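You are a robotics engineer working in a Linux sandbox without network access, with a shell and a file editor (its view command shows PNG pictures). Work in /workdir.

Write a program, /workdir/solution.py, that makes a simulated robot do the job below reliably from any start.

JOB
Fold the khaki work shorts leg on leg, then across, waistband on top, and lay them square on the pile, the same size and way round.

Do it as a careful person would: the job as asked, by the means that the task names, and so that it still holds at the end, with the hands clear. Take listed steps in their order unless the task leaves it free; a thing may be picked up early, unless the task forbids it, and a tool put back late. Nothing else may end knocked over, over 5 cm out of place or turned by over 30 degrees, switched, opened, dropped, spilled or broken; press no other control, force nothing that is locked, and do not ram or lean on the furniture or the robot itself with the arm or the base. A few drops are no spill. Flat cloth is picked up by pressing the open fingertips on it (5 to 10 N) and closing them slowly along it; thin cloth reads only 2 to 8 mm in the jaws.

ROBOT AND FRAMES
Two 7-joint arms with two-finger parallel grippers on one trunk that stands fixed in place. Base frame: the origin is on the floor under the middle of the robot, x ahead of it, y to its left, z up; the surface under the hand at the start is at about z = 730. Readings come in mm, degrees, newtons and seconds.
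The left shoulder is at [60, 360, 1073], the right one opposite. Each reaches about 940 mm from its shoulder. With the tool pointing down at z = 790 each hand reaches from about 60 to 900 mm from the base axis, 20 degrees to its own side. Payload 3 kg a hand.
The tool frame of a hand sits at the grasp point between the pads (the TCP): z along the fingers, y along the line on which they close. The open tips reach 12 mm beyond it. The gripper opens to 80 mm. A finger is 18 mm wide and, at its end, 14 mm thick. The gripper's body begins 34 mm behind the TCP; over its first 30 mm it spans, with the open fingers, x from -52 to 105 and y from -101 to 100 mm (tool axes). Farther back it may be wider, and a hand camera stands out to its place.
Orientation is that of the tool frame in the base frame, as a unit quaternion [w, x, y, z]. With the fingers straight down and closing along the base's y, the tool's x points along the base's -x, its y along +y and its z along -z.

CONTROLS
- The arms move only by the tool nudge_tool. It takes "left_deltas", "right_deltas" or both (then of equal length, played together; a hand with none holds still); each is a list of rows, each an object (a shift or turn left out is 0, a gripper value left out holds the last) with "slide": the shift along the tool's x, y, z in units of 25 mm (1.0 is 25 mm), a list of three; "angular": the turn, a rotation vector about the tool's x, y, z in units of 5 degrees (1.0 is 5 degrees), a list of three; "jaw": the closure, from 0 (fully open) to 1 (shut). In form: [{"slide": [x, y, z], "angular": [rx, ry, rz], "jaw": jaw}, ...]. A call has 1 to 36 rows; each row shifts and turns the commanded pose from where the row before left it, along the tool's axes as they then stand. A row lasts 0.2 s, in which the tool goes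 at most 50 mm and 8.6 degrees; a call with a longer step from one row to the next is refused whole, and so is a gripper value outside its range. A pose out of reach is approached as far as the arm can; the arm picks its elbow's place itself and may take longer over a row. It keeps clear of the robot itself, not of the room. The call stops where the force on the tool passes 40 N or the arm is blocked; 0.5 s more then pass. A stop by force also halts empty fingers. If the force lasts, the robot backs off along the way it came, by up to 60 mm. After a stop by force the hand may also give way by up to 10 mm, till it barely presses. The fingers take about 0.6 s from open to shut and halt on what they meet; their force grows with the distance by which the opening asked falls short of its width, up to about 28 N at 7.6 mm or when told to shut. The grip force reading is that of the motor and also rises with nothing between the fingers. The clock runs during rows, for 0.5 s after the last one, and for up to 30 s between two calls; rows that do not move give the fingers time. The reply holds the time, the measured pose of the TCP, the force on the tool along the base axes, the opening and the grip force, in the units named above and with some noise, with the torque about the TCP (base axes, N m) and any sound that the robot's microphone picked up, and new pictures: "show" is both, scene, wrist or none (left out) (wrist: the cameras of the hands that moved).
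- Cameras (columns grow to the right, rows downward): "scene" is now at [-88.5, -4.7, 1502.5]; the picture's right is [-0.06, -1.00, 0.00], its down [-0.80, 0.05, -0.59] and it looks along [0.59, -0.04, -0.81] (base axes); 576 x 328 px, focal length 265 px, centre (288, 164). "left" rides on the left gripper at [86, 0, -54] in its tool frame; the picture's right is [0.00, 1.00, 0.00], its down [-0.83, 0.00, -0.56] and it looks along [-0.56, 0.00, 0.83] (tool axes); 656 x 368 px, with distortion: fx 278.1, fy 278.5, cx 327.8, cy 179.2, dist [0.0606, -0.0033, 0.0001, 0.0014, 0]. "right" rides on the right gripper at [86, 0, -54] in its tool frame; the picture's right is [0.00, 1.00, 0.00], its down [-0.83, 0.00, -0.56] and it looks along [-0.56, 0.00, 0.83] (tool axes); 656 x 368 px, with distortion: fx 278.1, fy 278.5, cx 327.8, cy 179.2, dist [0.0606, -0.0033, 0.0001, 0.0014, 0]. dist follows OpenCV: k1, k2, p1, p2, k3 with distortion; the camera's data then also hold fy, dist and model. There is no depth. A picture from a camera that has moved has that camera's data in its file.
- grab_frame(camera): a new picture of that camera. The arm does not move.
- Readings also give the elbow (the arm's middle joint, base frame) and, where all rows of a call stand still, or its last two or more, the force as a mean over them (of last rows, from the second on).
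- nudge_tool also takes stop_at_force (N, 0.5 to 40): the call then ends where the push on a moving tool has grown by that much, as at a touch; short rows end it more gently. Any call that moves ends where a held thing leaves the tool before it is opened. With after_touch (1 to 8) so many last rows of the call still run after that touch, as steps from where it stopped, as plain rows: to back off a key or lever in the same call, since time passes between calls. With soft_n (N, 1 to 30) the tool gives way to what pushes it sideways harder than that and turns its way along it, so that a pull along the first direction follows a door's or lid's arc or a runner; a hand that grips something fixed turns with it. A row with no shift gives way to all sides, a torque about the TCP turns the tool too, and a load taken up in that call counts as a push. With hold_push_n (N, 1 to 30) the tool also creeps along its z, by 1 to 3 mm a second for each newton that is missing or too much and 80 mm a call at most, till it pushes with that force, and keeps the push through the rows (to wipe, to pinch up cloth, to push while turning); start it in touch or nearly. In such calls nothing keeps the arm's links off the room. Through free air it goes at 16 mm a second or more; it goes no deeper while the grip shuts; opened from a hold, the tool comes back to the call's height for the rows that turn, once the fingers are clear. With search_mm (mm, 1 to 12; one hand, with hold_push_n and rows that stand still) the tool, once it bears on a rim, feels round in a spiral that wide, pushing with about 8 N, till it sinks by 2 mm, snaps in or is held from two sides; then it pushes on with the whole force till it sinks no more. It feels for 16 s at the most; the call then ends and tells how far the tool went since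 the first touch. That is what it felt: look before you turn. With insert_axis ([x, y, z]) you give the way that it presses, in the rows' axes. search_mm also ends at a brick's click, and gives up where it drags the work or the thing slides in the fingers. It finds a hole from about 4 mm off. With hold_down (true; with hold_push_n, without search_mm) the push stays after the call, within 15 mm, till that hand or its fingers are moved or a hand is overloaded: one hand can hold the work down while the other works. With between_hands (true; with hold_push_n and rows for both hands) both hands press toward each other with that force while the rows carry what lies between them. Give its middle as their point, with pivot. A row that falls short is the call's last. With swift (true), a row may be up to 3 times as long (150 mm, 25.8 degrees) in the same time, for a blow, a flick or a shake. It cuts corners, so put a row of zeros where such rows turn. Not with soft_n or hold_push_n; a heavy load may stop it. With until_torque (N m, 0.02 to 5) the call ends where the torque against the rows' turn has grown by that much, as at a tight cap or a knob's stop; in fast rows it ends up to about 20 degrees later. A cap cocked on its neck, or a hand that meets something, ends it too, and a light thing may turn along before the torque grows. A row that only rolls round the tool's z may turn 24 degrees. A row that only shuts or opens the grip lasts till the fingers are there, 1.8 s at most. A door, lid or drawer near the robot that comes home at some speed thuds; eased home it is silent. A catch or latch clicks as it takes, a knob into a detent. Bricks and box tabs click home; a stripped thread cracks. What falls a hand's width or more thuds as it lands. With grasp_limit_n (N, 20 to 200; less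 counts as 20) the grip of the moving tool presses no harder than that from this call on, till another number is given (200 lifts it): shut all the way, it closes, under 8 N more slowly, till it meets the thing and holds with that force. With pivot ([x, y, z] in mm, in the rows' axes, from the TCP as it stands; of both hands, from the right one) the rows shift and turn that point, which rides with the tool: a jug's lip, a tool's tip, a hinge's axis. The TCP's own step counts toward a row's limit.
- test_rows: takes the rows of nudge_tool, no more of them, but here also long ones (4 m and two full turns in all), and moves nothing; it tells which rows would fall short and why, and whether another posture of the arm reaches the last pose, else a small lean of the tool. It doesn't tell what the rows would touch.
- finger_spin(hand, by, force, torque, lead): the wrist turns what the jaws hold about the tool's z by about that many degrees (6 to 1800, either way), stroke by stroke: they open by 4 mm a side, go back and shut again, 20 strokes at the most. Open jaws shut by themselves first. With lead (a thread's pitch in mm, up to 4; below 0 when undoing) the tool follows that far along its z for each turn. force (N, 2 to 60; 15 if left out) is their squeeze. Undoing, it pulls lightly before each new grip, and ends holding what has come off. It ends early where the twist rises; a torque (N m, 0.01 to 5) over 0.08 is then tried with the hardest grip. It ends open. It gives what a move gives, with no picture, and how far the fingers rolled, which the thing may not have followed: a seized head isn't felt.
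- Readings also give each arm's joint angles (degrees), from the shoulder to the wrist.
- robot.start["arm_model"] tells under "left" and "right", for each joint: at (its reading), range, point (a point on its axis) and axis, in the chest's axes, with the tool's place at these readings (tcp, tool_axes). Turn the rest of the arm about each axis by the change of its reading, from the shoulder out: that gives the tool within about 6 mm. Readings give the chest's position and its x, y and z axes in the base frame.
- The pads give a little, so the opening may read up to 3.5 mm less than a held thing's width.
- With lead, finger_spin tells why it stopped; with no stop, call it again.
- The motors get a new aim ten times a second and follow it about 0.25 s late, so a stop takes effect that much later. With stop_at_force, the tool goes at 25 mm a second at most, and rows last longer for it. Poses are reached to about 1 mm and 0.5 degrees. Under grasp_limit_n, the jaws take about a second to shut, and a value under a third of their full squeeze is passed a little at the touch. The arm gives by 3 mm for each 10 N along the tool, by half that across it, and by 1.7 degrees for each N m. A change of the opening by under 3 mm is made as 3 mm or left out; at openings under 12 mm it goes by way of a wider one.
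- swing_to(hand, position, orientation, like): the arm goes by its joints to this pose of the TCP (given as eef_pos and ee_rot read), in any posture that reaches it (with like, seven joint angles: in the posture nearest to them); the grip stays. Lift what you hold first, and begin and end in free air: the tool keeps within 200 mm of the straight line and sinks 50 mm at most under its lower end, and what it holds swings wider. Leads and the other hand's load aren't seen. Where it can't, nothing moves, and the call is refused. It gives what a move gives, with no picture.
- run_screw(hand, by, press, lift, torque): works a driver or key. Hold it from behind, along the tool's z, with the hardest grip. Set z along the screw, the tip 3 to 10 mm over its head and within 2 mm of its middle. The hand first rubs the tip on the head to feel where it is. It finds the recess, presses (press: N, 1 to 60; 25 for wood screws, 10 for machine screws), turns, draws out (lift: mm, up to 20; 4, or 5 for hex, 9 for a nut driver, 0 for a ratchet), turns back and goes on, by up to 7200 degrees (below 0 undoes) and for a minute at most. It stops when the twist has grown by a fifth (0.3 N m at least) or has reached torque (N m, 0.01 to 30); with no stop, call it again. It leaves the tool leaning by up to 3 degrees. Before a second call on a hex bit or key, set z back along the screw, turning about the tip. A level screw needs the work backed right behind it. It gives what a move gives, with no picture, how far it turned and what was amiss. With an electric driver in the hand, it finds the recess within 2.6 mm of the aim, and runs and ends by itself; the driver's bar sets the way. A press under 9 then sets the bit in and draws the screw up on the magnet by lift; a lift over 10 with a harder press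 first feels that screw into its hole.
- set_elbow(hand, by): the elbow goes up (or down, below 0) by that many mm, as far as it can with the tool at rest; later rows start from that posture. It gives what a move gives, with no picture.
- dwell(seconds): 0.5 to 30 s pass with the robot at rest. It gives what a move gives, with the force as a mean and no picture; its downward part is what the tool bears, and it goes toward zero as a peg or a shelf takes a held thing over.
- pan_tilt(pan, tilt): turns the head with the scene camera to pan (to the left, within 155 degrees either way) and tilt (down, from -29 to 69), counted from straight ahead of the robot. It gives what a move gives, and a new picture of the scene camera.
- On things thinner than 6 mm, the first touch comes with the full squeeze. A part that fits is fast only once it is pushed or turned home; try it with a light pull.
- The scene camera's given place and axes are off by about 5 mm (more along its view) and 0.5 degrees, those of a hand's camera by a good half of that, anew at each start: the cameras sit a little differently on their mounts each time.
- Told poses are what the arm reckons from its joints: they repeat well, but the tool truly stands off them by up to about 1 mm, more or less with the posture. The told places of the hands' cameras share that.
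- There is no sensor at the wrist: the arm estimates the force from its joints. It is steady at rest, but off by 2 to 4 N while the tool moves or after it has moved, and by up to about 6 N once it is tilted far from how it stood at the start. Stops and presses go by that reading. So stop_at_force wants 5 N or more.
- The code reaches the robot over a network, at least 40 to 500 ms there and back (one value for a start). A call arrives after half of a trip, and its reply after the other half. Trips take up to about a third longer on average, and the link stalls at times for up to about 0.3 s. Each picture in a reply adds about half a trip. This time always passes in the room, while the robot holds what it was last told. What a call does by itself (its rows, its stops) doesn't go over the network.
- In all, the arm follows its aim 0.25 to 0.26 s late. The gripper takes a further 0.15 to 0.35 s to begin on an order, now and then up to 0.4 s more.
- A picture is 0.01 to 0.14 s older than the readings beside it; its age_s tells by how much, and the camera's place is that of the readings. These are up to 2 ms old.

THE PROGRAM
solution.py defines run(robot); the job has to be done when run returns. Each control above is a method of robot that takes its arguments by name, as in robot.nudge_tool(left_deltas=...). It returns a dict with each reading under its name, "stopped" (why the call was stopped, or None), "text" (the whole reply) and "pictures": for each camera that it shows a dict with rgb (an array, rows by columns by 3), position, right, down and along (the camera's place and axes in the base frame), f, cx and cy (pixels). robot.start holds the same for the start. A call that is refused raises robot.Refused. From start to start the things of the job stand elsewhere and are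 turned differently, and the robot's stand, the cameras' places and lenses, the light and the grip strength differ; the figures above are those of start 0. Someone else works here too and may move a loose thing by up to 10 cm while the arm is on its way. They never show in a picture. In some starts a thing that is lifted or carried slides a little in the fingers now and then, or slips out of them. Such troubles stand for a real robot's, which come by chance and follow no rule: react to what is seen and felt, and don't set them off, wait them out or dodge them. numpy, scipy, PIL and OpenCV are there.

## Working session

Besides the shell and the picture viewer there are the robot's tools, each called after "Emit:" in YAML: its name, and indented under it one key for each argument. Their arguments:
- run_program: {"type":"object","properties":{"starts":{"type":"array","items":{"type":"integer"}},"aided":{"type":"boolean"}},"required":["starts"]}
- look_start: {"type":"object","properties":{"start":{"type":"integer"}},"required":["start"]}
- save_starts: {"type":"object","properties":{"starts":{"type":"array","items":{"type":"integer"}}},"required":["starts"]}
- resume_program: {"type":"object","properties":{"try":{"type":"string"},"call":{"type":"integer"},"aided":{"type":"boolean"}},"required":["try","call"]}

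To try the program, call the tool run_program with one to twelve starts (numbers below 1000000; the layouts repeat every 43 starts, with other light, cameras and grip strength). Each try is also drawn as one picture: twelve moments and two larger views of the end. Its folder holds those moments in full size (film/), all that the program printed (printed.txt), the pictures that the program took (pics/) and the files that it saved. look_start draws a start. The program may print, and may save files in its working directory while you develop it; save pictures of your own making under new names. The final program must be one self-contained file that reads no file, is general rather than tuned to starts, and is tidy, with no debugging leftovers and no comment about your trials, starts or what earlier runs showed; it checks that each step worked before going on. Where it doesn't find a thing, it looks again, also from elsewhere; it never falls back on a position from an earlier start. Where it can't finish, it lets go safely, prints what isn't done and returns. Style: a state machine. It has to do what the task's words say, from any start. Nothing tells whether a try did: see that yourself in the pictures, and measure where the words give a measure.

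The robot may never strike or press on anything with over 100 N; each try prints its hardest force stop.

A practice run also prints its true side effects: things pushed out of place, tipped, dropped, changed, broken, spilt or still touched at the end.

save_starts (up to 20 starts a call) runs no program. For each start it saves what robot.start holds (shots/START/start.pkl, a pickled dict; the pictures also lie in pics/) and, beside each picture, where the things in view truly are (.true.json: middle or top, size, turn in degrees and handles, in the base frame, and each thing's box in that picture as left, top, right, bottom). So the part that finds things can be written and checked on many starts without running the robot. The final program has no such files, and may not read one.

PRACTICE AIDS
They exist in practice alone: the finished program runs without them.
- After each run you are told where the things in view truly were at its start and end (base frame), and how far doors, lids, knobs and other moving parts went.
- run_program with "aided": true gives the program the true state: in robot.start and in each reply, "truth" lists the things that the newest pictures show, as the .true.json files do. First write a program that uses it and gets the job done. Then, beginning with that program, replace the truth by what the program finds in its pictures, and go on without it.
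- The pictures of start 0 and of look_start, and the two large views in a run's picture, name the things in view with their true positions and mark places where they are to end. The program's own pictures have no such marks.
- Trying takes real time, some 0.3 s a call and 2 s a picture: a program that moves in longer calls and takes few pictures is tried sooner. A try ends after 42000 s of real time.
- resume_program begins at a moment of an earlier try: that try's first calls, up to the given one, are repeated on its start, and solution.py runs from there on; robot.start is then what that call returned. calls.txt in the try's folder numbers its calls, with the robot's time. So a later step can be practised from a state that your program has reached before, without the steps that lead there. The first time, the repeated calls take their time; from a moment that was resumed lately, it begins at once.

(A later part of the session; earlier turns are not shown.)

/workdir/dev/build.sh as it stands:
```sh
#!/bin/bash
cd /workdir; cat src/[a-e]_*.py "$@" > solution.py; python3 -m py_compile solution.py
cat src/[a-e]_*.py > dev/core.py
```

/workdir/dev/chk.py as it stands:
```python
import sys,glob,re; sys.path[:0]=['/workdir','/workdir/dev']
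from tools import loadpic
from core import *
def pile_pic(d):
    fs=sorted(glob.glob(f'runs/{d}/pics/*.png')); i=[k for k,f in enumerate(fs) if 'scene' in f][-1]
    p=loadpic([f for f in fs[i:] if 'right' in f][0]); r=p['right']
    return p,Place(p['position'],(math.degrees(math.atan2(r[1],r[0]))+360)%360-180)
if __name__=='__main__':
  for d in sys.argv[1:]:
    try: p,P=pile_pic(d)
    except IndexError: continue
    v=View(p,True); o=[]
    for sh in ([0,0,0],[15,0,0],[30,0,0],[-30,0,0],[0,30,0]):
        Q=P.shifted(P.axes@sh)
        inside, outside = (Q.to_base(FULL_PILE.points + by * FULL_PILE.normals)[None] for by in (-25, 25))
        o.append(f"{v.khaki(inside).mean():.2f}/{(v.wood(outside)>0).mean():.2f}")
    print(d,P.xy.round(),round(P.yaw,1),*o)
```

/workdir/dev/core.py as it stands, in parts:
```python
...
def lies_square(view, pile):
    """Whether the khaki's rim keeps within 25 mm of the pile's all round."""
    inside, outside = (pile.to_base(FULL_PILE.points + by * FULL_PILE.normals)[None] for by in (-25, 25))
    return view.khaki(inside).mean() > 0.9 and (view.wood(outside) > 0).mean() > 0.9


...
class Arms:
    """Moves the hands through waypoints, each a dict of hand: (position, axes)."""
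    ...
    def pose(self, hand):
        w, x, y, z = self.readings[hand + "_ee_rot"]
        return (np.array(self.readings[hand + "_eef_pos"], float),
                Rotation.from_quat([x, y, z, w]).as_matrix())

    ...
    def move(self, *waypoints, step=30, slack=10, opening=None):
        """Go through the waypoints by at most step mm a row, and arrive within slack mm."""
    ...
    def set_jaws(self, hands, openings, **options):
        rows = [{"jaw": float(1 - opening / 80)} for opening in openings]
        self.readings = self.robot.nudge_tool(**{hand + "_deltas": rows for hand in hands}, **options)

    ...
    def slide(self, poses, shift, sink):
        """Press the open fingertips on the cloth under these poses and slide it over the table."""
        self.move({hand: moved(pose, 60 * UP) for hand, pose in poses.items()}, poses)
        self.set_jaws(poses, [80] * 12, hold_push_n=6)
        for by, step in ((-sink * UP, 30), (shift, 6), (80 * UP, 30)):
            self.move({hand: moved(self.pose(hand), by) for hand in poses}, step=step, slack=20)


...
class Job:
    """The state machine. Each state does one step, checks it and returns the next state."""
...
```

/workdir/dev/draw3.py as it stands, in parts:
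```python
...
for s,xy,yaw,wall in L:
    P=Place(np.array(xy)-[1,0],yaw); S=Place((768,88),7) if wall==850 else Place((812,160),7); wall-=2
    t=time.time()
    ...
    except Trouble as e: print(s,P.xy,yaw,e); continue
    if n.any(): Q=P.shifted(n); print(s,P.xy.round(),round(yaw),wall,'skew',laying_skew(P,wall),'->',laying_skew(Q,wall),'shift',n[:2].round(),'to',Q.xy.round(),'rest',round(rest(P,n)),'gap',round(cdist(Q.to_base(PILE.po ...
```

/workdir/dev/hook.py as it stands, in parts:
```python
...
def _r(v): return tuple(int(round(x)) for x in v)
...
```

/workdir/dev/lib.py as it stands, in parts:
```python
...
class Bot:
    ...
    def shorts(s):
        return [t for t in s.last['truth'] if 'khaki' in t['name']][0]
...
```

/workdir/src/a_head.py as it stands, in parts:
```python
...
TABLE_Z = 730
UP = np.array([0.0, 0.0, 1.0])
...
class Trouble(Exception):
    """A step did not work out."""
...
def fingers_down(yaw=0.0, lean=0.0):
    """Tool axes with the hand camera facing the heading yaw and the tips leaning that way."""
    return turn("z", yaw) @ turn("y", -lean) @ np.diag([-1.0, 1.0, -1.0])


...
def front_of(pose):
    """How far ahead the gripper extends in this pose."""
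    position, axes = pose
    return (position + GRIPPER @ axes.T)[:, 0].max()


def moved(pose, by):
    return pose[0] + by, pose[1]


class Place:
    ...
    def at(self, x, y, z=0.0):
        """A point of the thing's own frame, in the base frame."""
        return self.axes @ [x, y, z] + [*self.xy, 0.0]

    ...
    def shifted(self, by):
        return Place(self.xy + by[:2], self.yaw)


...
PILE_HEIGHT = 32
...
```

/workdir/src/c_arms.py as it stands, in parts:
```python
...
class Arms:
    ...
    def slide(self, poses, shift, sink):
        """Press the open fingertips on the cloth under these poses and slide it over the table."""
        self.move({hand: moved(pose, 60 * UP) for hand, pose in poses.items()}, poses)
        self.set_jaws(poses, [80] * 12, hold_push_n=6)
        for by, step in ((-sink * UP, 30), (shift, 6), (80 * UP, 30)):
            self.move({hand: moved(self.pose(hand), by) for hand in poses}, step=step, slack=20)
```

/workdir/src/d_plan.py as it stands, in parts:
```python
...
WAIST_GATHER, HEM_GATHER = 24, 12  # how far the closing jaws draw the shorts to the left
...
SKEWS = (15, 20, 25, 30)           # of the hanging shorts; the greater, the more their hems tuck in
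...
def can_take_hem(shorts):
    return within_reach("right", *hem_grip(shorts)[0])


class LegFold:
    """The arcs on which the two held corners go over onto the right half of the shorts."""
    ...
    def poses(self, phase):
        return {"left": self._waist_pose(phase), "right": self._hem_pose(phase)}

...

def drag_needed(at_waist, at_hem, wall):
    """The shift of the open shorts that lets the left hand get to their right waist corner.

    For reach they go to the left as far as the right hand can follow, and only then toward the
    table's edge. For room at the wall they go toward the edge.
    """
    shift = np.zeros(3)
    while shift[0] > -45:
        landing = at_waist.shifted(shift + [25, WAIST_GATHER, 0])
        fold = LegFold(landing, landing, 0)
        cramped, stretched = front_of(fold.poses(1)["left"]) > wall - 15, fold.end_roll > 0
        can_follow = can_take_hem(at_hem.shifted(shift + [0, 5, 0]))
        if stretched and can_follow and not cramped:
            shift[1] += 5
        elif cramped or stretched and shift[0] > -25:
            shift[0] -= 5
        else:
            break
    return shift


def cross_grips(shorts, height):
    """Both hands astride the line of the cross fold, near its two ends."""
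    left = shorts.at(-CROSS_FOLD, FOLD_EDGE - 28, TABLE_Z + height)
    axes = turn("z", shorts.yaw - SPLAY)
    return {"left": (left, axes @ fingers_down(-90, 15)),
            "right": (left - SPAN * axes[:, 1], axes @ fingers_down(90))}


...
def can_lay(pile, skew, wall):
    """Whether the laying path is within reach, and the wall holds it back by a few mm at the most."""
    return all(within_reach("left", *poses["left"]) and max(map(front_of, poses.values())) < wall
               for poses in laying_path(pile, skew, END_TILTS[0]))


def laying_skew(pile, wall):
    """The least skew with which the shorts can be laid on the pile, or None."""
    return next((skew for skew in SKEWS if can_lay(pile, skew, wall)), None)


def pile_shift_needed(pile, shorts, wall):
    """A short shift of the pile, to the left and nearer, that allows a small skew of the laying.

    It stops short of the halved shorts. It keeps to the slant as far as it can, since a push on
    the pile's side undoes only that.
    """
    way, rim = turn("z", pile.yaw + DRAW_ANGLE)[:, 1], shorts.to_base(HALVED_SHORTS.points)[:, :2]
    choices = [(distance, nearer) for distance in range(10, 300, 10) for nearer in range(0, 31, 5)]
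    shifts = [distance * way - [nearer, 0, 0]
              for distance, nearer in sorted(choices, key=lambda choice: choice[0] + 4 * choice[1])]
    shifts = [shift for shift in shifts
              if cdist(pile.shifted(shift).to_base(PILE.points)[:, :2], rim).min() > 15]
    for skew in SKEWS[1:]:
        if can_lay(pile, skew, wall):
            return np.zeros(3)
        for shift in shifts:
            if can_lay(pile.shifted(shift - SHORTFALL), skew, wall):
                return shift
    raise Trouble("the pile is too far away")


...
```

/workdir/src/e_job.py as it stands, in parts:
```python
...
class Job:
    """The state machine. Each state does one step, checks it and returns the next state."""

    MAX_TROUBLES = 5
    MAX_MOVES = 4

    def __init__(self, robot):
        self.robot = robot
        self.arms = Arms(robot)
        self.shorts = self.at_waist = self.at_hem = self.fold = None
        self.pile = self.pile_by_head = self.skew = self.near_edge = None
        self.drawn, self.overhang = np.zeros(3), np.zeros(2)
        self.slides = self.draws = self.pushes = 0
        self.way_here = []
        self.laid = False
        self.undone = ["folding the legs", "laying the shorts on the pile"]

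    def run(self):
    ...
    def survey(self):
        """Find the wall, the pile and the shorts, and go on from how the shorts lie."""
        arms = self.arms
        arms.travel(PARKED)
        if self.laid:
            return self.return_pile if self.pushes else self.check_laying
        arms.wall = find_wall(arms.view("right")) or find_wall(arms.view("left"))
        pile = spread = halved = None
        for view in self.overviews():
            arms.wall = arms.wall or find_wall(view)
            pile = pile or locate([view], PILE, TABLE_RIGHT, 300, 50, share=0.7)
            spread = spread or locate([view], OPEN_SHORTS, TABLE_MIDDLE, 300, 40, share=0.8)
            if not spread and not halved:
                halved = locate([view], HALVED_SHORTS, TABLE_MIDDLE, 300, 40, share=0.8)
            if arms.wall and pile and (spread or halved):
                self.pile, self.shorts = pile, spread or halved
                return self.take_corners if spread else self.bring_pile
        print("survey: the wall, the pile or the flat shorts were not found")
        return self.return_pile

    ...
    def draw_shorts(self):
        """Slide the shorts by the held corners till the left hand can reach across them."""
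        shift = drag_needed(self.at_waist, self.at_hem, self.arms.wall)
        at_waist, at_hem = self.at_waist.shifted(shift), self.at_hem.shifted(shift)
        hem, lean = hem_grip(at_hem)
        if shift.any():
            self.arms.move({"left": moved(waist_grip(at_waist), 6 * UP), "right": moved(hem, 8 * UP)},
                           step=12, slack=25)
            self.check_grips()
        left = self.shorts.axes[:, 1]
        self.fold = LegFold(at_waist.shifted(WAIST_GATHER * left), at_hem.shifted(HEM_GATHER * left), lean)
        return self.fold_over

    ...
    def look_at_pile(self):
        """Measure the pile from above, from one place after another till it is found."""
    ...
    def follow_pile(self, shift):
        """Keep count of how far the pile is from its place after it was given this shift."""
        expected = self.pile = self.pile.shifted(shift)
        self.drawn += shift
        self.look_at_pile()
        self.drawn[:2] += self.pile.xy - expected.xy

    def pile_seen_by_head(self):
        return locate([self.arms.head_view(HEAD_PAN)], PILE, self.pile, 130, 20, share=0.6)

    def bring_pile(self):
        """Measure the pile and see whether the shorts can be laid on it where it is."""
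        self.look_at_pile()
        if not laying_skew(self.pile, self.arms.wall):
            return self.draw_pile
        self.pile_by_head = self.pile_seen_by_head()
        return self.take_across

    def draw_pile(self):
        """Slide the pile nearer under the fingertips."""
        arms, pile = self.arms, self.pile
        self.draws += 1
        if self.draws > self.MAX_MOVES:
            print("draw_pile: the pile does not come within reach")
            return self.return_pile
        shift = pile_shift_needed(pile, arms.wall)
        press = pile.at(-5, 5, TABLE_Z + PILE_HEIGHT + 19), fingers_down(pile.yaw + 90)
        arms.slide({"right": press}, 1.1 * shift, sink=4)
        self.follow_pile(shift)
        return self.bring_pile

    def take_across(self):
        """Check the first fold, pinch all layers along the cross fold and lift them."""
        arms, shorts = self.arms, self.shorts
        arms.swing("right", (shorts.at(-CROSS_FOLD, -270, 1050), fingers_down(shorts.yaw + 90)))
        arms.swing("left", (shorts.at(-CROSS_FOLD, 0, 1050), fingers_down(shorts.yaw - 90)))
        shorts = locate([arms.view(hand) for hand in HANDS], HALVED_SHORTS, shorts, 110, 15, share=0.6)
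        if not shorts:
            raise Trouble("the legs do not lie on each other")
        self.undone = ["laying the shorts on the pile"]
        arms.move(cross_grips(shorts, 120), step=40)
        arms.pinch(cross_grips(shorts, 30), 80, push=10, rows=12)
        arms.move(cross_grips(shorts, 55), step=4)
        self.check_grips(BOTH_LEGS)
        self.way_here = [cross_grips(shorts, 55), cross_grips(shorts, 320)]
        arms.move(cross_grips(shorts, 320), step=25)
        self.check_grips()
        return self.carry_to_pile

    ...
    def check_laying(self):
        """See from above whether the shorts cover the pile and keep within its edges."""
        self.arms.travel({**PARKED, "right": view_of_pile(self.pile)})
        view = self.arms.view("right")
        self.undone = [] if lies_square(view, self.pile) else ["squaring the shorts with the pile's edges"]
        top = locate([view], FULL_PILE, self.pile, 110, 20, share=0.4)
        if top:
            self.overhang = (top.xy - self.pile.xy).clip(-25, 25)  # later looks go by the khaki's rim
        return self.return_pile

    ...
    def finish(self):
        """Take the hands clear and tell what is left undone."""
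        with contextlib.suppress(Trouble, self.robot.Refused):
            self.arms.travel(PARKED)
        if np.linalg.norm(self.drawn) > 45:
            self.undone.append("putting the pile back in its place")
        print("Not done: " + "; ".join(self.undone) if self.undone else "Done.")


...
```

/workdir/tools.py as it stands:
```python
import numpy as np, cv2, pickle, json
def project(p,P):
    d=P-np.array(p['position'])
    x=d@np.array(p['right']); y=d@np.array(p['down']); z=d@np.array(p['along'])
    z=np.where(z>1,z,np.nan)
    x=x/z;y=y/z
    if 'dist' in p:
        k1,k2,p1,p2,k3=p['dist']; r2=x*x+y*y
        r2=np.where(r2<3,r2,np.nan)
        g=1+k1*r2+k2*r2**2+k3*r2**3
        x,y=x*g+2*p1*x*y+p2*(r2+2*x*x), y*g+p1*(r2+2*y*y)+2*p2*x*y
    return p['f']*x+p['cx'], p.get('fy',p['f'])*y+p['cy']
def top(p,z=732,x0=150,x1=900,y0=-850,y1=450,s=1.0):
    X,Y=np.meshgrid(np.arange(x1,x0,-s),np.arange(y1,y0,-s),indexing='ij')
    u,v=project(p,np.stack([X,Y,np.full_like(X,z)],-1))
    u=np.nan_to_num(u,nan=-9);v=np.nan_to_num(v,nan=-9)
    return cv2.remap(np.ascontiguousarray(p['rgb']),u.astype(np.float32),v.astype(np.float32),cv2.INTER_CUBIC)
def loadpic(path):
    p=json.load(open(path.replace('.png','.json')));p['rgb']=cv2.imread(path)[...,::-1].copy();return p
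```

```bash
cd /workdir && python3 - <<'E'
p='src/d_plan.py'; t=open(p).read()
a=t.index('def drag_needed'); b=t.index('def cross_grips')
t=t[:a]+'''def drag_needed(at_waist, at_hem, wall, make_room):
    """The shift of the open shorts that lets the left hand get to their right waist corner.

    For reach they go to the left as far as the right hand can follow, and only then toward the
    table's edge. For room at the wall they go toward the edge, for room for the pile to the left.
    """
    shift = np.zeros(3)
    while shift[0] > -45:
        landing = at_waist.shifted(shift + [25, WAIST_GATHER, 0])
        fold = LegFold(landing, landing, 0)
        cramped, stretched = front_of(fold.poses(1)["left"]) > wall - 15, fold.end_roll > 0
        can_follow = can_take_hem(at_hem.shifted(shift + [0, 5 if stretched else 25, 0]))
        if (stretched or make_room) and can_follow and not cramped:
            shift[1] += 5
        elif cramped or stretched and shift[0] > -25:
            shift[0] -= 5
        else:
            break
    return shift


'''+t[b:]
t=t.replace('for nearer in range(0, 31, 5)]','for nearer in range(0, 40, 5)]')
t=t.replace('''    for skew in SKEWS[1:]:
''','''    for skew in (FAIR_SKEW, *SKEWS[2:]):
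''') if 0 else t
open(p,'w').write(t)
p='src/e_job.py'; t=open(p).read()
t=t.replace('''        """Slide the shorts by the held corners till the left hand can reach across them."""
        shift = drag_needed(self.at_waist, self.at_hem, self.arms.wall)
''','''        """Slide the shorts by the held corners till the left hand can reach across them."""
        wall = self.arms.wall
        shift = drag_needed(self.at_waist, self.at_hem, wall, not can_lay(self.pile, SKEWS[1], wall))
''')
a=t.index('    def bring_pile'); b=t.index('    def take_across')
t=t[:a]+'''    def bring_pile(self):
        """Measure the pile, and slide it nearer under the fingertips till it is within easy reach."""
        arms = self.arms
        self.look_at_pile()
        while self.draws < self.MAX_MOVES:
            pile = self.pile
            shift = pile_shift_needed(pile, self.shorts, arms.wall)
            if not shift.any():
                break
            self.draws += 1
            press = pile.at(-5, 5, TABLE_Z + PILE_HEIGHT + 19), fingers_down(pile.yaw + 90)
            arms.slide({"right": press}, shift + 6 * shift / np.linalg.norm(shift), sink=4)
            self.follow_pile(shift)
        if not laying_skew(self.pile, arms.wall):
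            print("bring_pile: the pile does not come within reach")
            return self.return_pile
        self.pile_by_head = self.pile_seen_by_head()
        return self.take_across

'''+t[b:]
open('/tmp/e_alt.py','w').write(t)
E
grep -h -A0 "PILE" runs/083_start17/printed.txt | head; grep -n "slide\|nudge" runs/083_start17/calls.txt | sed -n 1,3p | cut -c1-200; sed -n 28,60p runs/083_start17/calls.txt | cut -c1-230
```

```text
1:1 1.5 s nudge_tool
5:5 8.5 s nudge_tool
7:7 9.9 s nudge_tool
28 49.6 s nudge_tool
29 49.7 s grab_frame
30 53.0 s nudge_tool
31 56.0 s nudge_tool
32 56.8 s nudge_tool
33 63.0 s nudge_tool
34 64.1 s nudge_tool
35 66.9 s nudge_tool
36 67.0 s grab_frame
37 67.9 s nudge_tool
38 68.0 s grab_frame
39 71.1 s nudge_tool
40 74.1 s nudge_tool
41 75.1 s nudge_tool
42 76.9 s nudge_tool
43 78.5 s nudge_tool
44 81.3 s nudge_tool
45 81.4 s grab_frame
46 82.6 s pan_tilt
47 86.0 s nudge_tool
48 86.1 s grab_frame
49 89.2 s nudge_tool
50 92.2 s nudge_tool
51 93.0 s nudge_tool
52 94.2 s nudge_tool
53 95.4 s nudge_tool
54 97.6 s nudge_tool
55 97.7 s grab_frame
56 98.6 s nudge_tool
57 98.7 s grab_frame
58 101.8 s nudge_tool
59 104.8 s nudge_tool
60 105.6 s nudge_tool
```

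```bash
cd /workdir && ls runs/083_start17; grep -h "   F " runs/0[4-8]*/printed.txt | head -20; grep -l "passed its limit" runs/0[4-8]*/printed.txt
```

```text
calls.txt
film
film.png
pics
printed.txt
solution.py
runs/083_start17/printed.txt
```

```bash
cd /workdir && cat > dev/x1.py <<'E'


def run(robot):
    a=Arms(robot); r=robot.start
    def show(t): r=a.readings; print(t,r['clock'],r['right_eef_pos'],r['right_force'],r['right_width'],r['stopped'], r['text'][-300:] if t=='push' else '')
    show('start')
    a.set_jaws(['right'],[80]*12,hold_push_n=6); show('push')
    for i in range(4):
        try: a.move({'right':moved(a.pose('right'),-1*UP)},slack=20)
        except Exception as e: print(e)
        show('sink')
E
dev/build.sh dev/x1.py
```

```text
(no output)
```

Emit:
resume_program:
  try: "083_start17"
  call: 39
  aided: true

```text
start 17: the program ran to its end; ended at 77 s after 5 calls; force stops 0; side effects: shorts pile was pushed out of place; shorts pile is still touched; picture: runs/084_start17/film.png
truly, at the start (base frame, mm): khaki work shorts middle [533.0, 20.0, 733.0], its own corners (two of the hem, then the upper outer ends) [[279.0, 324.0, 737.0], [312.0, -309.0, 736.0], [785.0, -165.0, 737.0], [763.0, 227.0, 741.0]], the middle of its top edge [775.0, 33.0, 732.0], 100% lying open; folded grey shorts middle [588.0, -574.0, 754.0], turned -112.0 degrees; folded blue shorts middle [594.0, -559.0, 738.0], turned -115.0 degrees
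truly, at the end (base frame, mm): khaki work shorts middle [554.0, -84.0, 736.0], its own corners (two of the hem, then the upper outer ends) [[346.0, -278.0, 743.0], [341.0, -282.0, 732.0], [798.0, -99.0, 733.0], [794.0, -109.0, 751.0]], the middle of its top edge [773.0, 76.0, 753.0], 50% lying open; folded grey shorts middle [574.0, -419.0, 753.0], turned -112.0 degrees; folded blue shorts middle [580.0, -405.0, 738.0], turned -115.0 degrees
start 71.1 [574.1, -411.5, 780.8] [-0.5, 0.1, 2.0] 79.8 None 
push 74.1 [574.5, -411.3, 773.1] [-2.6, -0.4, 5.7] 79.8 None angles: [13.9, 29.6, -16.7, 131.4, 22.7, 21.6, -89.2]
right_elbow: [284.0, -329.0, 1308.9]
right joints allow a turn about the tool's z of: [240.0, -180.0]
chest position: [-0.3, -0.0, 1073.0]
chest axes: [[1.0, 0.0, 0.0001], [0.0, 1.0, -0.0001], [-0.0001, 0.0001, 1.0]]
head pan, tilt: [-18.0, 52.0]
sink 74.9 [574.5, -411.4, 772.8] [-3.1, -0.6, 7.6] 79.6 None 
sink 75.7 [574.5, -411.4, 772.6] [-3.8, -0.7, 10.2] 79.8 None 
sink 76.5 [574.4, -411.3, 772.3] [-4.8, -0.5, 12.9] 79.8 None 
sink 77.3 [574.4, -411.3, 772.1] [-5.7, -0.5, 15.4] 79.8 None
```

```bash
cd /workdir && python3 - <<'E'
p='src/e_job.py'; t=open(p).read()
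t=t.replace('''        shift = drag_needed(self.at_waist, self.at_hem, self.arms.wall)
''','''        wall = self.arms.wall
        shift = drag_needed(self.at_waist, self.at_hem, wall, not can_lay(self.pile, SKEWS[1], wall))
''')
a=t.index('    def bring_pile'); b=t.index('    def take_across')
t=t[:a]+'''    def bring_pile(self):
        """Measure the pile and see whether the shorts can be laid on it where it is."""
        self.look_at_pile()
        self.to_draw = pile_shift_needed(self.pile, self.shorts, self.arms.wall)
        if self.to_draw.any() and self.draws < self.MAX_MOVES:
            return self.draw_pile
        if not laying_skew(self.pile, self.arms.wall):
            print("bring_pile: the pile does not come within reach")
            return self.return_pile
        self.pile_by_head = self.pile_seen_by_head()
        return self.take_across

    def draw_pile(self):
        """Slide the pile nearer under the fingertips; the cloth gives a little before it follows."""
        pile, shift = self.pile, self.to_draw
        self.draws += 1
        press = pile.at(-5, 5, TABLE_Z + PILE_HEIGHT + 19), fingers_down(pile.yaw + 90)
        self.arms.slide({"right": press}, shift * (1 + 6 / np.linalg.norm(shift)), sink=4)
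        self.follow_pile(shift)
        return self.bring_pile

'''+t[b:]
t=t.replace('''        self.drawn, self.overhang = np.zeros(3), np.zeros(2)
''','''        self.to_draw, self.drawn, self.overhang = np.zeros(3), np.zeros(3), np.zeros(2)
''')
t=t.replace('''        self.undone = ["folding the legs", "laying the shorts on the pile"]
''','''        self.undone = ["folding the legs", "laying the shorts on the pile"]
''')
t=t.replace('''                self.pile, self.shorts = pile, spread or halved
                return self.take_corners if spread else self.bring_pile
''','''                self.pile, self.shorts = pile, spread or halved
                self.undone = self.STEPS if spread else self.STEPS[1:]
                return self.take_corners if spread else self.bring_pile
''')
t=t.replace('''        self.undone = ["folding the legs", "laying the shorts on the pile"]
''','''        self.undone = self.STEPS
''')
t=t.replace('''        self.undone = ["laying the shorts on the pile"]
''','''        self.undone = self.STEPS[1:]
''')
t=t.replace('''    MAX_TROUBLES = 5
''','''    STEPS = ("folding the legs", "laying the shorts on the pile")
    MAX_TROUBLES = 5
''')
t=t.replace('''self.undone = [] if lies_square(view, self.pile) else ["squaring the shorts with the pile's edges"]''','''self.undone = () if lies_square(view, self.pile) else ("squaring the shorts with the pile's edges",)''')
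t=t.replace('''self.undone.append("putting the pile back in its place")''','''self.undone += ("putting the pile back in its place",)''')
open(p,'w').write(t)
p='src/c_arms.py'; t=open(p).read()
t=t.replace('((-sink * UP, 30), (shift, 6)','((-sink * UP, 1), (shift, 6)')
open(p,'w').write(t)
p='src/d_plan.py'; t=open(p).read()
t=t.replace('''    raise Trouble("the pile is too far away")
''','''    return np.zeros(3)
''')
t=t.replace('''    It stops short of the halved shorts. It keeps to the slant as far as it can, since a push on
    the pile's side undoes only that.
''','''    It stops short of the halved shorts. It keeps to the slant as far as it can, since a push on
    the pile's side undoes only that. It is nil where no shift is needed or none would help.
''')
open(p,'w').write(t)
E
dev/build.sh; sed -i 's/S=Place((768,88),7) if wall==850/S=Place((768,133),7) if wall==850/; s/    if n.any(): Q/    if n.any() or not laying_skew(P,wall): Q/' dev/draw3.py; python3 dev/draw3.py
```

```text
2 [ 579. -552.] -9 848 skew None -> 20 shift [-16.  99.] to [ 563. -453.] rest 8 gap 66 0.1s
3 [ 583. -673.] -3 848 skew None -> 20 shift [-44. 164.] to [ 539. -509.] rest 13 gap 123 0.1s
4 [ 559. -548.] -1 848 skew None -> 20 shift [-12.  38.] to [ 547. -510.] rest 3 gap 128 0.1s
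5 [ 560. -528.] -6 898 skew 30 -> 20 shift [-10.  49.] to [ 550. -479.] rest 4 gap 109 0.1s
7 [ 562. -534.] -4 848 skew 30 -> 20 shift [-12.  49.] to [ 550. -485.] rest 4 gap 101 0.1s
8 [ 591. -495.] -21 848 skew None -> 30 shift [-16.  70.] to [ 575. -425.] rest 18 gap 35 0.2s
10 [ 567. -570.] -10 898 skew None -> 20 shift [-15. 109.] to [ 552. -461.] rest 8 gap 87 0.1s
11 [ 647. -508.] 2 898 skew None -> 15 shift [-27.  75.] to [ 620. -433.] rest 6 gap 90 0.1s
12 [ 479. -546.] -11 848 skew 25 -> 20 shift [-4. 30.] to [ 475. -516.] rest 2 gap 107 0.1s
15 [ 585. -595.] 2 848 skew None -> 20 shift [-27.  75.] to [ 558. -520.] rest 6 gap 145 0.1s
17 [ 587. -574.] -22 848 skew None -> 30 shift [-15. 150.] to [ 572. -424.] rest 20 gap 34 0.3s
18 [ 540. -542.] 24 848 skew None -> 15 shift [-27.  30.] to [ 513. -512.] rest 3 gap 137 0.1s
19 [ 555. -546.] 2 848 skew None -> 20 shift [-7. 19.] to [ 548. -527.] rest 20 gap 150 0.1s
22 [ 600. -516.] 5 898 skew 30 -> 20 shift [-8. 18.] to [ 592. -498.] rest 20 gap 153 0.1s
23 [ 575. -533.] -6 848 skew None -> 20 shift [-15.  68.] to [ 560. -465.] rest 5 gap 80 0.1s
25 [ 650. -471.] -17 898 skew None -> 30 shift [-26.  80.] to [ 624. -391.] rest 22 gap 30 0.2s
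29 [ 511. -569.] -2 848 skew None -> 20 shift [-8. 29.] to [ 503. -540.] rest 2 gap 147 0.1s
31 [ 517. -537.] -18 848 skew None -> 20 shift [ 0. 90.] to [ 517. -447.] rest 7 gap 42 0.1s
32 [ 523. -515.] -10 848 skew 25 -> 20 shift [-4. 30.] to [ 519. -485.] rest 2 gap 87 0.1s
34 [ 598. -671.] -4 898 skew None -> 20 shift [-46. 184.] to [ 552. -487.] rest 15 gap 119 0.1s
36 [ 554. -587.] -9 848 skew None -> 20 shift [-17. 109.] to [ 537. -478.] rest 8 gap 85 0.1s
99 [ 619. -690.] -15 898 skew None -> 20 shift [-40. 290.] to [ 579. -400.] rest 28 gap 29 0.2s
98 [ 579. -690.] 10 848 skew None -> 15 shift [-75. 141.] to [ 504. -549.] rest 12 gap 178 0.1s
97 [ 599. -600.] -18 848 skew None -> 25 shift [-25. 190.] to [ 574. -410.] rest 21 gap 20 0.2s
96 [ 589. -690.] -24 848 skew None -> None shift [0. 0.] to [ 589. -690.] rest 0 gap 293 0.5s
95 [ 599. -600.] 24 848 skew None -> 15 shift [-80.  89.] to [ 519. -511.] rest 9 gap 138 0.1s
```

```bash
cd /workdir && ls runs/083_start8/film | head -20; python3 - <<'E'
import cv2,glob
fs=sorted(glob.glob('runs/083_start8/film/*'))
ims=[cv2.imread(f) for f in fs]
print([i.shape for i in ims][:3])
import numpy as np
cv2.imwrite('m0.png',np.vstack([np.hstack([ims[7],ims[8]])]))
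E
```

```text
00_0s.png
01_12s.png
02_32s.png
03_52s.png
04_63s.png
05_85s.png
06_98s.png
07_119s.png
08_132s.png
09_155s.png
10_187s.png
11_202s.png
[(400, 640, 3), (400, 640, 3), (400, 640, 3)]
```

View /workdir/m0.png

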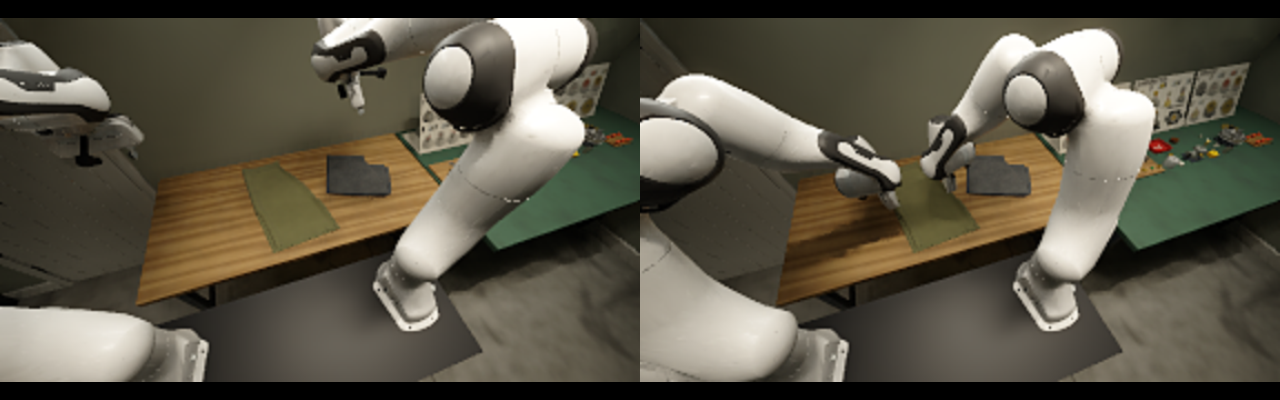

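```bash
cd /workdir && sed -i 's/for nearer in range(0, 40, 5)\]/for nearer in range(0, 45, 5)]/' src/d_plan.py && dev/build.sh && python3 dev/draw3.py | egrep "^(8|17|25|9[0-9]) "
cat >> dev/hook.py <<'E'
_dp=Job.draw_pile
def draw_pile(self):
    p=self.pile; s=self.to_draw.copy(); n=_dp(self)
    print('   draw from',_r(p.xy),round(p.yaw),'asked',_r(s[:2]),'got',_r(self.pile.xy-p.xy),round(self.pile.yaw-p.yaw)); return n
Job.draw_pile=draw_pile
E
dev/build.sh dev/hook.py dev/post.py; cat dev/post.py | head -5
```

```text
8 [ 591. -495.] -21 848 skew None -> 25 shift [-36.  80.] to [ 555. -415.] rest 37 gap 18 0.2s
17 [ 587. -574.] -22 848 skew None -> 30 shift [-15. 150.] to [ 572. -424.] rest 20 gap 34 0.3s
25 [ 650. -471.] -17 898 skew None -> 25 shift [-42.  90.] to [ 608. -381.] rest 37 gap 15 0.2s
99 [ 619. -690.] -15 898 skew None -> 20 shift [-40. 290.] to [ 579. -400.] rest 28 gap 29 0.2s
98 [ 579. -690.] 10 848 skew None -> 15 shift [-75. 141.] to [ 504. -549.] rest 12 gap 178 0.1s
97 [ 599. -600.] -18 848 skew None -> 25 shift [-25. 190.] to [ 574. -410.] rest 21 gap 20 0.3s
96 [ 589. -690.] -24 848 skew None -> None shift [0. 0.] to [ 589. -690.] rest 0 gap 293 0.5s
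95 [ 599. -600.] 24 848 skew None -> 15 shift [-80.  89.] to [ 519. -511.] rest 9 gap 138 0.1s
_fo=Job.fold_over
def fold_over(self):
    r=self.arms.readings; print('   fold q',_r(r['left_joint angles']),_r(r['right_joint angles'])); return _fo(self)
Job.fold_over=fold_over
_sw=Arms.swing; QUIET=1
```

Emit:
run_program:
  starts: [17,8,25,34,2,31]
  aided: true

```text
start 17: the program ran to its end; ended at 158 s after 77 calls; force stops 0; side effects: none; picture: runs/085_start17/film.png
truly, at the start (base frame, mm): khaki work shorts middle [533.0, 20.0, 733.0], its own corners (two of the hem, then the upper outer ends) [[279.0, 324.0, 737.0], [312.0, -309.0, 736.0], [785.0, -165.0, 737.0], [763.0, 227.0, 741.0]], the middle of its top edge [775.0, 33.0, 732.0], 100% lying open; folded grey shorts middle [588.0, -574.0, 754.0], turned -112.0 degrees; folded blue shorts middle [594.0, -559.0, 738.0], turned -115.0 degrees
truly, at the end (base frame, mm): khaki work shorts middle [591.0, -548.0, 772.0], its own corners (two of the hem, then the upper outer ends) [[587.0, -692.0, 772.0], [623.0, -705.0, 763.0], [732.0, -622.0, 764.0], [723.0, -634.0, 780.0]], the middle of its top edge [765.0, -444.0, 780.0], 31% lying open; folded grey shorts middle [597.0, -568.0, 754.0], turned -102.0 degrees; folded blue shorts middle [595.0, -560.0, 738.0], turned -105.0 degrees
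take_corners 33.2 w 3.1 3.4 f 19.8 21.4
   drag [  0. 105.]
   fold q (1, 44, 0, 110, -8, 12, 11) (72, 72, 4, 51, -14, 47, 39)
   RIGHT_HEM (760, 186) 10.5 sh 1.00 err (3, -5) moved (33, -21)
   draw from (590, -574) -22 asked (-13, 160) got (9, 122) 7
   draw from (601, -451) -15 asked (-23, 60) got (-18, 58) 0
   HALVED_SHORTS (770, 166) 7.6 sh 0.92 TRUE yaw 8.4 at (763, 173) wl-wr (2, -7, 13) hl-hr (16, 1, 18) neck (3, -12, 745) top 757
   shut 10.3 13.9 f 20.5 19.7
take_across 113.8 w 7.3 11.8 f 17.5 18.3
   wall 852.0 pile [ 582.5 -392.9] -15.3 skew 20 drawn (-9, 181)
   feel 0.0 0.0
   FULL_PILE (585, -396) -13.8 sh 0.81 err (5, -4) 1.2
   q (35, 3, -26, 109, -22, 80, -59)
RESULT 139.4 a -117..143 n -135..160 size 295x260 top 803 C [(-117, -135, 773), (65, -128, 772), (137, 160, 771), (-115, 143, 789)] hl,hr,wr,wl [(17, -124, 772), (54, -128, 763), (143, -25, 764), (137, -38, 780)] neck (138, 156, 780)
   FULL_PILE (602, -572) -11.0 sh 0.80 err (5, -4) 1.0
   drawn (8, 5, 0) overhang (2, -3)
Done.

start 8: the program ran to its end; ended at 230 s after 100 calls; force stops 1, the hardest at 40 N; side effects: shorts pile was pushed out of place; picture: runs/085_start8/film.png
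truly, at the start (base frame, mm): khaki work shorts middle [533.0, 70.0, 733.0], its own corners (two of the hem, then the upper outer ends) [[279.0, 374.0, 737.0], [312.0, -259.0, 736.0], [785.0, -115.0, 737.0], [763.0, 277.0, 741.0]], the middle of its top edge [775.0, 83.0, 732.0], 100% lying open; folded grey shorts middle [592.0, -495.0, 754.0], turned -111.0 degrees; folded blue shorts middle [597.0, -481.0, 738.0], turned -114.0 degrees
truly, at the end (base frame, mm): khaki work shorts middle [495.0, -452.0, 773.0], its own corners (two of the hem, then the upper outer ends) [[449.0, -598.0, 767.0], [465.0, -629.0, 781.0], [609.0, -574.0, 765.0], [602.0, -577.0, 780.0]], the middle of its top edge [701.0, -410.0, 778.0], 31% lying open; folded grey shorts middle [504.0, -474.0, 754.0], turned -121.0 degrees; folded blue shorts middle [518.0, -458.0, 738.0], turned -123.0 degrees
take_corners 36.9 w 3.1 2.9 f 21.0 11.1
   drag [ 0. 50.]
   fold q (3, 43, -1, 111, -5, 11, 10) (72, 71, 5, 54, -15, 46, 40)
   RIGHT_HEM (763, 179) 8.4 sh 1.00 err (2, 2) moved (31, -10)
   ! 72.8 ['stopped in row 8 (right hand): the force on the tool passed its limit at 40 N (the readings are from after the stop); the commanded pose is now the measured one']
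draw_pile: stopped in row 8 (right hand): the force on the tool passed its limit at 40 N (the readings are from after the stop); the commanded pose is now the measured one
   OPEN_SHORTS NONE
   HALVED_SHORTS (770, 168) 6.7 sh 0.97 TRUE yaw 7.2 at (763, 166) wl-wr (9, 8, 15) hl-hr (11, 13, 12) neck (4, -6, 737) top 756
   draw from (587, -477) -22 asked (-30, 70) got (-20, 57) -4
   draw from (567, -421) -26 asked (-32, 20) got (-28, 17) -1
   draw from (540, -403) -27 asked (-28, 10) got (-30, 11) 0
   HALVED_SHORTS (764, 168) 7.4 sh 0.99 TRUE yaw 7.2 at (763, 166) wl-wr (9, 8, 15) hl-hr (11, 13, 12) neck (4, -6, 737) top 756
   shut 7.9 10.3 f 12.1 20.5
take_across 171.2 w 7.7 9.1 f 10.9 18.3
   wall 848.0 pile [ 509.8 -391.9] -27.3 skew 20 drawn (-78, 85)
   feel 0.0 0.0
   ! 198.7 ['right hand out of reach, approached as far as the arm can: row 1 (row 1: joint 5, 6 at its end (1 is at the shoulder); short by 4.0 mm and 1.0 degrees)']
   ! 204.7 ['right hand out of reach, approached as far as the arm can: row 1 (row 1: joint 5, 6 at its end (1 is at the shoulder); short by 34.0 mm and 5.0 degrees)']
   FULL_PILE (502, -395) -26.9 sh 0.89 err (-12, -2) 0.1
   q (-12, -6, 21, 118, -18, 83, -49)
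RESULT 210.0 a -135..141 n -154..155 size 309x276 top 802 C [(-135, -134, 778), (45, -154, 781), (135, 155, 778), (-122, 143, 792)] hl,hr,wr,wl [(16, -134, 767), (45, -154, 781), (141, -32, 765), (136, -38, 780)] neck (135, 155, 778)
   FULL_PILE (493, -475) -30.6 sh 0.90 err (-11, -1) 0.4
   drawn (-88, 4, 0) overhang (-8, -3)
Not done: putting the pile back in its place

start 25: the program ran to its end; ended at 141 s after 76 calls; force stops 0; side effects: none; picture: runs/085_start25/film.png
truly, at the start (base frame, mm): khaki work shorts middle [583.0, 120.0, 733.0], its own corners (two of the hem, then the upper outer ends) [[329.0, 424.0, 737.0], [362.0, -209.0, 736.0], [835.0, -65.0, 737.0], [813.0, 327.0, 741.0]], the middle of its top edge [825.0, 133.0, 732.0], 100% lying open; folded grey shorts middle [651.0, -471.0, 754.0], turned -107.0 degrees; folded blue shorts middle [653.0, -459.0, 738.0], turned -109.0 degrees
truly, at the end (base frame, mm): khaki work shorts middle [618.0, -447.0, 771.0], its own corners (two of the hem, then the upper outer ends) [[576.0, -602.0, 768.0], [624.0, -609.0, 763.0], [753.0, -539.0, 765.0], [734.0, -550.0, 781.0]], the middle of its top edge [806.0, -371.0, 783.0], 32% lying open; folded grey shorts middle [623.0, -469.0, 754.0], turned -112.0 degrees; folded blue shorts middle [630.0, -456.0, 738.0], turned -115.0 degrees
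take_corners 29.8 w 4.8 3.1 f 19.9 22.6
   drag [0. 0.]
   fold q (4, 50, -2, 98, -1, 17, 6) (73, 73, -3, 53, -9, 40, 35)
   RIGHT_HEM (813, 172) 6.5 sh 1.00 err (1, -2) moved (15, -2)
   draw from (649, -469) -17 asked (-32, 100) got (-16, 79) 0
   draw from (633, -391) -17 asked (-20, 20) got (-16, 16) -1
   HALVED_SHORTS (815, 160) 5.1 sh 0.98 TRUE yaw 5.8 at (813, 166) wl-wr (-3, -5, 17) hl-hr (8, 9, 16) neck (2, -13, 748) top 759
   shut 10.1 12.9 f 21.4 20.9
take_across 102.2 w 9.8 7.6 f 22.0 28.0
   wall 898.0 pile [ 618.2 -375.4] -18.7 skew 25 drawn (-31, 95)
   feel 0.0 0.0
   FULL_PILE (617, -376) -16.1 sh 0.77 err (-3, 0) 1.9
   q (13, 11, -2, 98, -21, 85, -56)
RESULT 126.3 a -129..147 n -141..165 size 306x276 top 799 C [(-129, -138, 772), (65, -138, 768), (132, 165, 774), (-118, 150, 795)] hl,hr,wr,wl [(6, -141, 768), (53, -129, 763), (147, -15, 765), (133, -33, 781)] neck (133, 160, 783)
   FULL_PILE (620, -470) -20.6 sh 0.76 err (-3, -1) 1.4
   drawn (-29, 2, 0) overhang (-1, -1)
Done.

start 34: the program ran to its end; ended at 175 s after 77 calls; force stops 0; side effects: none; picture: runs/085_start34/film.png
truly, at the start (base frame, mm): khaki work shorts middle [583.0, -80.0, 733.0], its own corners (two of the hem, then the upper outer ends) [[329.0, 224.0, 737.0], [362.0, -409.0, 736.0], [835.0, -265.0, 737.0], [813.0, 127.0, 741.0]], the middle of its top edge [825.0, -67.0, 732.0], 100% lying open; folded grey shorts middle [599.0, -671.0, 754.0], turned -94.0 degrees; folded blue shorts middle [590.0, -667.0, 738.0], turned -97.0 degrees
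truly, at the end (base frame, mm): khaki work shorts middle [584.0, -649.0, 771.0], its own corners (two of the hem, then the upper outer ends) [[607.0, -813.0, 764.0], [662.0, -820.0, 762.0], [746.0, -697.0, 767.0], [740.0, -695.0, 780.0]], the middle of its top edge [738.0, -506.0, 776.0], 32% lying open; folded grey shorts middle [605.0, -666.0, 754.0], turned -90.0 degrees; folded blue shorts middle [597.0, -669.0, 738.0], turned -93.0 degrees
take_corners 37.7 w 2.9 2.9 f 25.8 8.4
   drag [  0. 205.]
   fold q (-1, 49, 2, 98, -9, 17, 12) (76, 73, -8, 54, -5, 35, 36)
   RIGHT_HEM (809, 175) 7.5 sh 1.00 err (2, -1) moved (15, -13)
   draw from (595, -671) -4 asked (-44, 175) got (-29, 151) 1
   draw from (567, -520) -3 asked (-8, 29) got (-5, 28) 0
   HALVED_SHORTS (809, 169) 7.1 sh 0.98 TRUE yaw 6.1 at (811, 163) wl-wr (9, 14, 17) hl-hr (13, 10, 13) neck (2, -3, 735) top 759
   shut 10.4 12.1 f 24.9 25.4
take_across 127.8 w 10.3 9.8 f 24.5 19.5
   wall 896.0 pile [ 561.4 -492.3] -2.5 skew 20 drawn (-34, 179)
   feel 0.0 0.0
   FULL_PILE (556, -495) -0.3 sh 0.78 err (-9, -3) 2.7
   q (-132, 12, 135, 122, -35, 72, -71)
RESULT 154.9 a -140..142 n -153..161 size 314x282 top 799 C [(-129, 141, 778), (-140, -138, 773), (58, -153, 762), (132, 161, 776)] hl,hr,wr,wl [(4, -147, 764), (58, -153, 762), (142, -30, 767), (136, -28, 780)] neck (132, 161, 776)
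   FULL_PILE (596, -669) 2.0 sh 0.78 err (-9, -3) 2.0
   drawn (6, 5, 0) overhang (-5, -3)
Done.

start 2: the program ran to its end; ended at 183 s after 86 calls; force stops 0; side effects: none; picture: runs/085_start2/film.png
truly, at the start (base frame, mm): khaki work shorts middle [533.0, 20.0, 733.0], its own corners (two of the hem, then the upper outer ends) [[279.0, 324.0, 737.0], [312.0, -309.0, 736.0], [785.0, -165.0, 737.0], [763.0, 227.0, 741.0]], the middle of its top edge [775.0, 33.0, 732.0], 100% lying open; folded grey shorts middle [580.0, -552.0, 754.0], turned -99.0 degrees; folded blue shorts middle [576.0, -544.0, 738.0], turned -102.0 degrees
truly, at the end (base frame, mm): khaki work shorts middle [573.0, -533.0, 771.0], its own corners (two of the hem, then the upper outer ends) [[549.0, -685.0, 764.0], [591.0, -719.0, 768.0], [723.0, -618.0, 764.0], [724.0, -606.0, 783.0]], the middle of its top edge [755.0, -424.0, 775.0], 32% lying open; folded grey shorts middle [591.0, -549.0, 754.0], turned -101.0 degrees; folded blue shorts middle [588.0, -542.0, 738.0], turned -104.0 degrees
take_corners 36.1 w 3.1 3.1 f 21.1 20.4
   drag [  0. 100.]
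   fold q (1, 44, 0, 110, -8, 11, 11) (69, 72, 10, 52, -21, 47, 42)
   RIGHT_HEM (762, 186) 9.1 sh 1.00 err (6, 4) moved (31, -10)
   PILE (565, -471) -10.5 sh 0.97 err (-8, 2) -0.5
   draw from (573, -550) -10 asked (-15, 99) got (-8, 80) -1
   PILE (562, -445) -13.9 sh 0.96 err (-8, 1) 0.1
   draw from (566, -471) -10 asked (-4, 30) got (-4, 27) -3
   PILE (562, -444) -14.0 sh 0.97 err (-8, 2) 0.0
   PILE (561, -422) -14.1 sh 0.96 err (-8, 2) -0.1
   draw from (562, -444) -14 asked (-1, 20) got (-1, 22) 0
   PILE (561, -422) -14.2 sh 0.96 err (-8, 2) -0.2
   HALVED_SHORTS (760, 163) 7.6 sh 0.90 TRUE yaw 7.4 at (760, 166) wl-wr (15, 7, 15) hl-hr (19, 10, 10) neck (5, -6, 737) top 767
   shut 6.8 8.1 f 25.2 24.9
take_across 137.9 w 6.2 7.8 f 21.1 23.7
   wall 848.0 pile [ 561.2 -422.2] -14.2 skew 20 drawn (-12, 128)
   feel 0.0 0.0
   FULL_PILE (550, -427) -13.9 sh 0.70 err (-19, -3) 0.1
   q (-3, -3, 11, 116, -23, 77, -62)
RESULT 164.4 a -152..141 n -166..154 size 320x293 top 800 C [(-152, -132, 774), (32, -166, 768), (136, 154, 775), (-124, 144, 794)] hl,hr,wr,wl [(-15, -141, 764), (32, -166, 768), (141, -42, 764), (141, -30, 783)] neck (136, 154, 775)
   FULL_PILE (572, -554) -10.9 sh 0.70 err (-19, -5) 0.1
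   drawn (10, 2, 0) overhang (-12, -5)
Done.

start 31: the program ran to its end; ended at 158 s after 80 calls; force stops 0; side effects: none; picture: runs/085_start31/film.png
truly, at the start (base frame, mm): khaki work shorts middle [533.0, 20.0, 733.0], its own corners (two of the hem, then the upper outer ends) [[279.0, 324.0, 737.0], [312.0, -309.0, 736.0], [785.0, -165.0, 737.0], [764.0, 227.0, 741.0]], the middle of its top edge [775.0, 33.0, 732.0], 100% lying open; folded grey shorts middle [518.0, -537.0, 754.0], turned -108.0 degrees; folded blue shorts middle [521.0, -525.0, 738.0], turned -110.0 degrees
truly, at the end (base frame, mm): khaki work shorts middle [515.0, -517.0, 773.0], its own corners (two of the hem, then the upper outer ends) [[495.0, -675.0, 766.0], [541.0, -696.0, 757.0], [641.0, -623.0, 770.0], [647.0, -608.0, 783.0]], the middle of its top edge [706.0, -440.0, 772.0], 31% lying open; folded grey shorts middle [528.0, -535.0, 754.0], turned -108.0 degrees; folded blue shorts middle [531.0, -525.0, 738.0], turned -110.0 degrees
take_corners 32.5 w 6.7 2.9 f 10.9 9.3
   drag [  0. 100.]
   fold q (-1, 43, 2, 111, -10, 11, 13) (71, 72, 7, 51, -17, 47, 40)
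   RIGHT_HEM (762, 177) 8.0 sh 1.00 err (3, 4) moved (24, -11)
   draw from (516, -536) -18 asked (0, 90) got (5, 69) -2
   draw from (522, -468) -20 asked (1, 40) got (4, 35) -1
   HALVED_SHORTS (762, 171) 7.8 sh 0.96 TRUE yaw 6.8 at (761, 161) wl-wr (8, 20, 16) hl-hr (13, 17, 9) neck (4, -2, 734) top 764
   shut 8.2 12.5 f 18.3 19.0
take_across 109.9 w 7.5 8.3 f 17.5 18.3
   wall 848.0 pile [ 526.6 -432.4] -20.9 skew 20 drawn (9, 104)
   ! 125.5 ["right hand out of reach, approached as far as the arm can: row 2 (row 2: the arm would meet the robot's body; short by 17.0 mm and 0.0 degrees)"]
   ! 128.5 ["right hand out of reach, approached as far as the arm can: row 1 (row 1: the arm would meet the robot's body; short by 25.0 mm and 0.0 degrees)"]
   ! 131.9 ["right hand out of reach, approached as far as the arm can: row 1 (row 1: the arm would meet the robot's body; short by 17.0 mm and 2.0 degrees)"]
   ! 137.1 ["right hand out of reach, approached as far as the arm can: row 1 (row 1: the arm would meet the robot's body; short by 37.0 mm and 3.0 degrees)"]
   FULL_PILE (520, -439) -20.8 sh 0.80 err (-9, -5) 0.2
   q (-18, -7, 23, 119, -20, 79, -58)
RESULT 140.8 a -134..139 n -149..146 size 295x273 top 805 C [(-134, -132, 783), (62, -149, 757), (139, 146, 772), (-121, 142, 783)] hl,hr,wr,wl [(11, -144, 766), (62, -149, 757), (134, -48, 770), (134, -32, 783)] neck (139, 146, 772)
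   FULL_PILE (519, -541) -17.7 sh 0.80 err (-9, -6) 0.3
   drawn (8, 1, 0) overhang (-7, -6)
Done.
```

```bash
cd /workdir && python3 dev/ontop.py 085_start17 085_start8 085_start25 085_start34 085_start2 085_start31
```

```text
085_start17: near -136 far 141 right -154 left 159 size 313x277
085_start17 pushed back: near -140 far 143 right -151 left 163 size 314x283
085_start8: near -143 far 140 right -154 left 154 size 308x283
085_start8 pushed back: near -138 far 146 right -149 left 158 size 307x284
085_start25: near -138 far 144 right -159 left 164 size 323x282
085_start25 pushed back: near -142 far 145 right -159 left 161 size 320x287
085_start34: near -144 far 141 right -153 left 158 size 311x285
085_start34 pushed back: near -143 far 148 right -149 left 157 size 306x291
085_start2: near -148 far 144 right -161 left 152 size 313x292
085_start2 pushed back: near -138 far 154 right -154 left 159 size 313x292
085_start31: near -142 far 141 right -150 left 149 size 299x283
085_start31 pushed back: near -138 far 146 right -142 left 157 size 299x284
```

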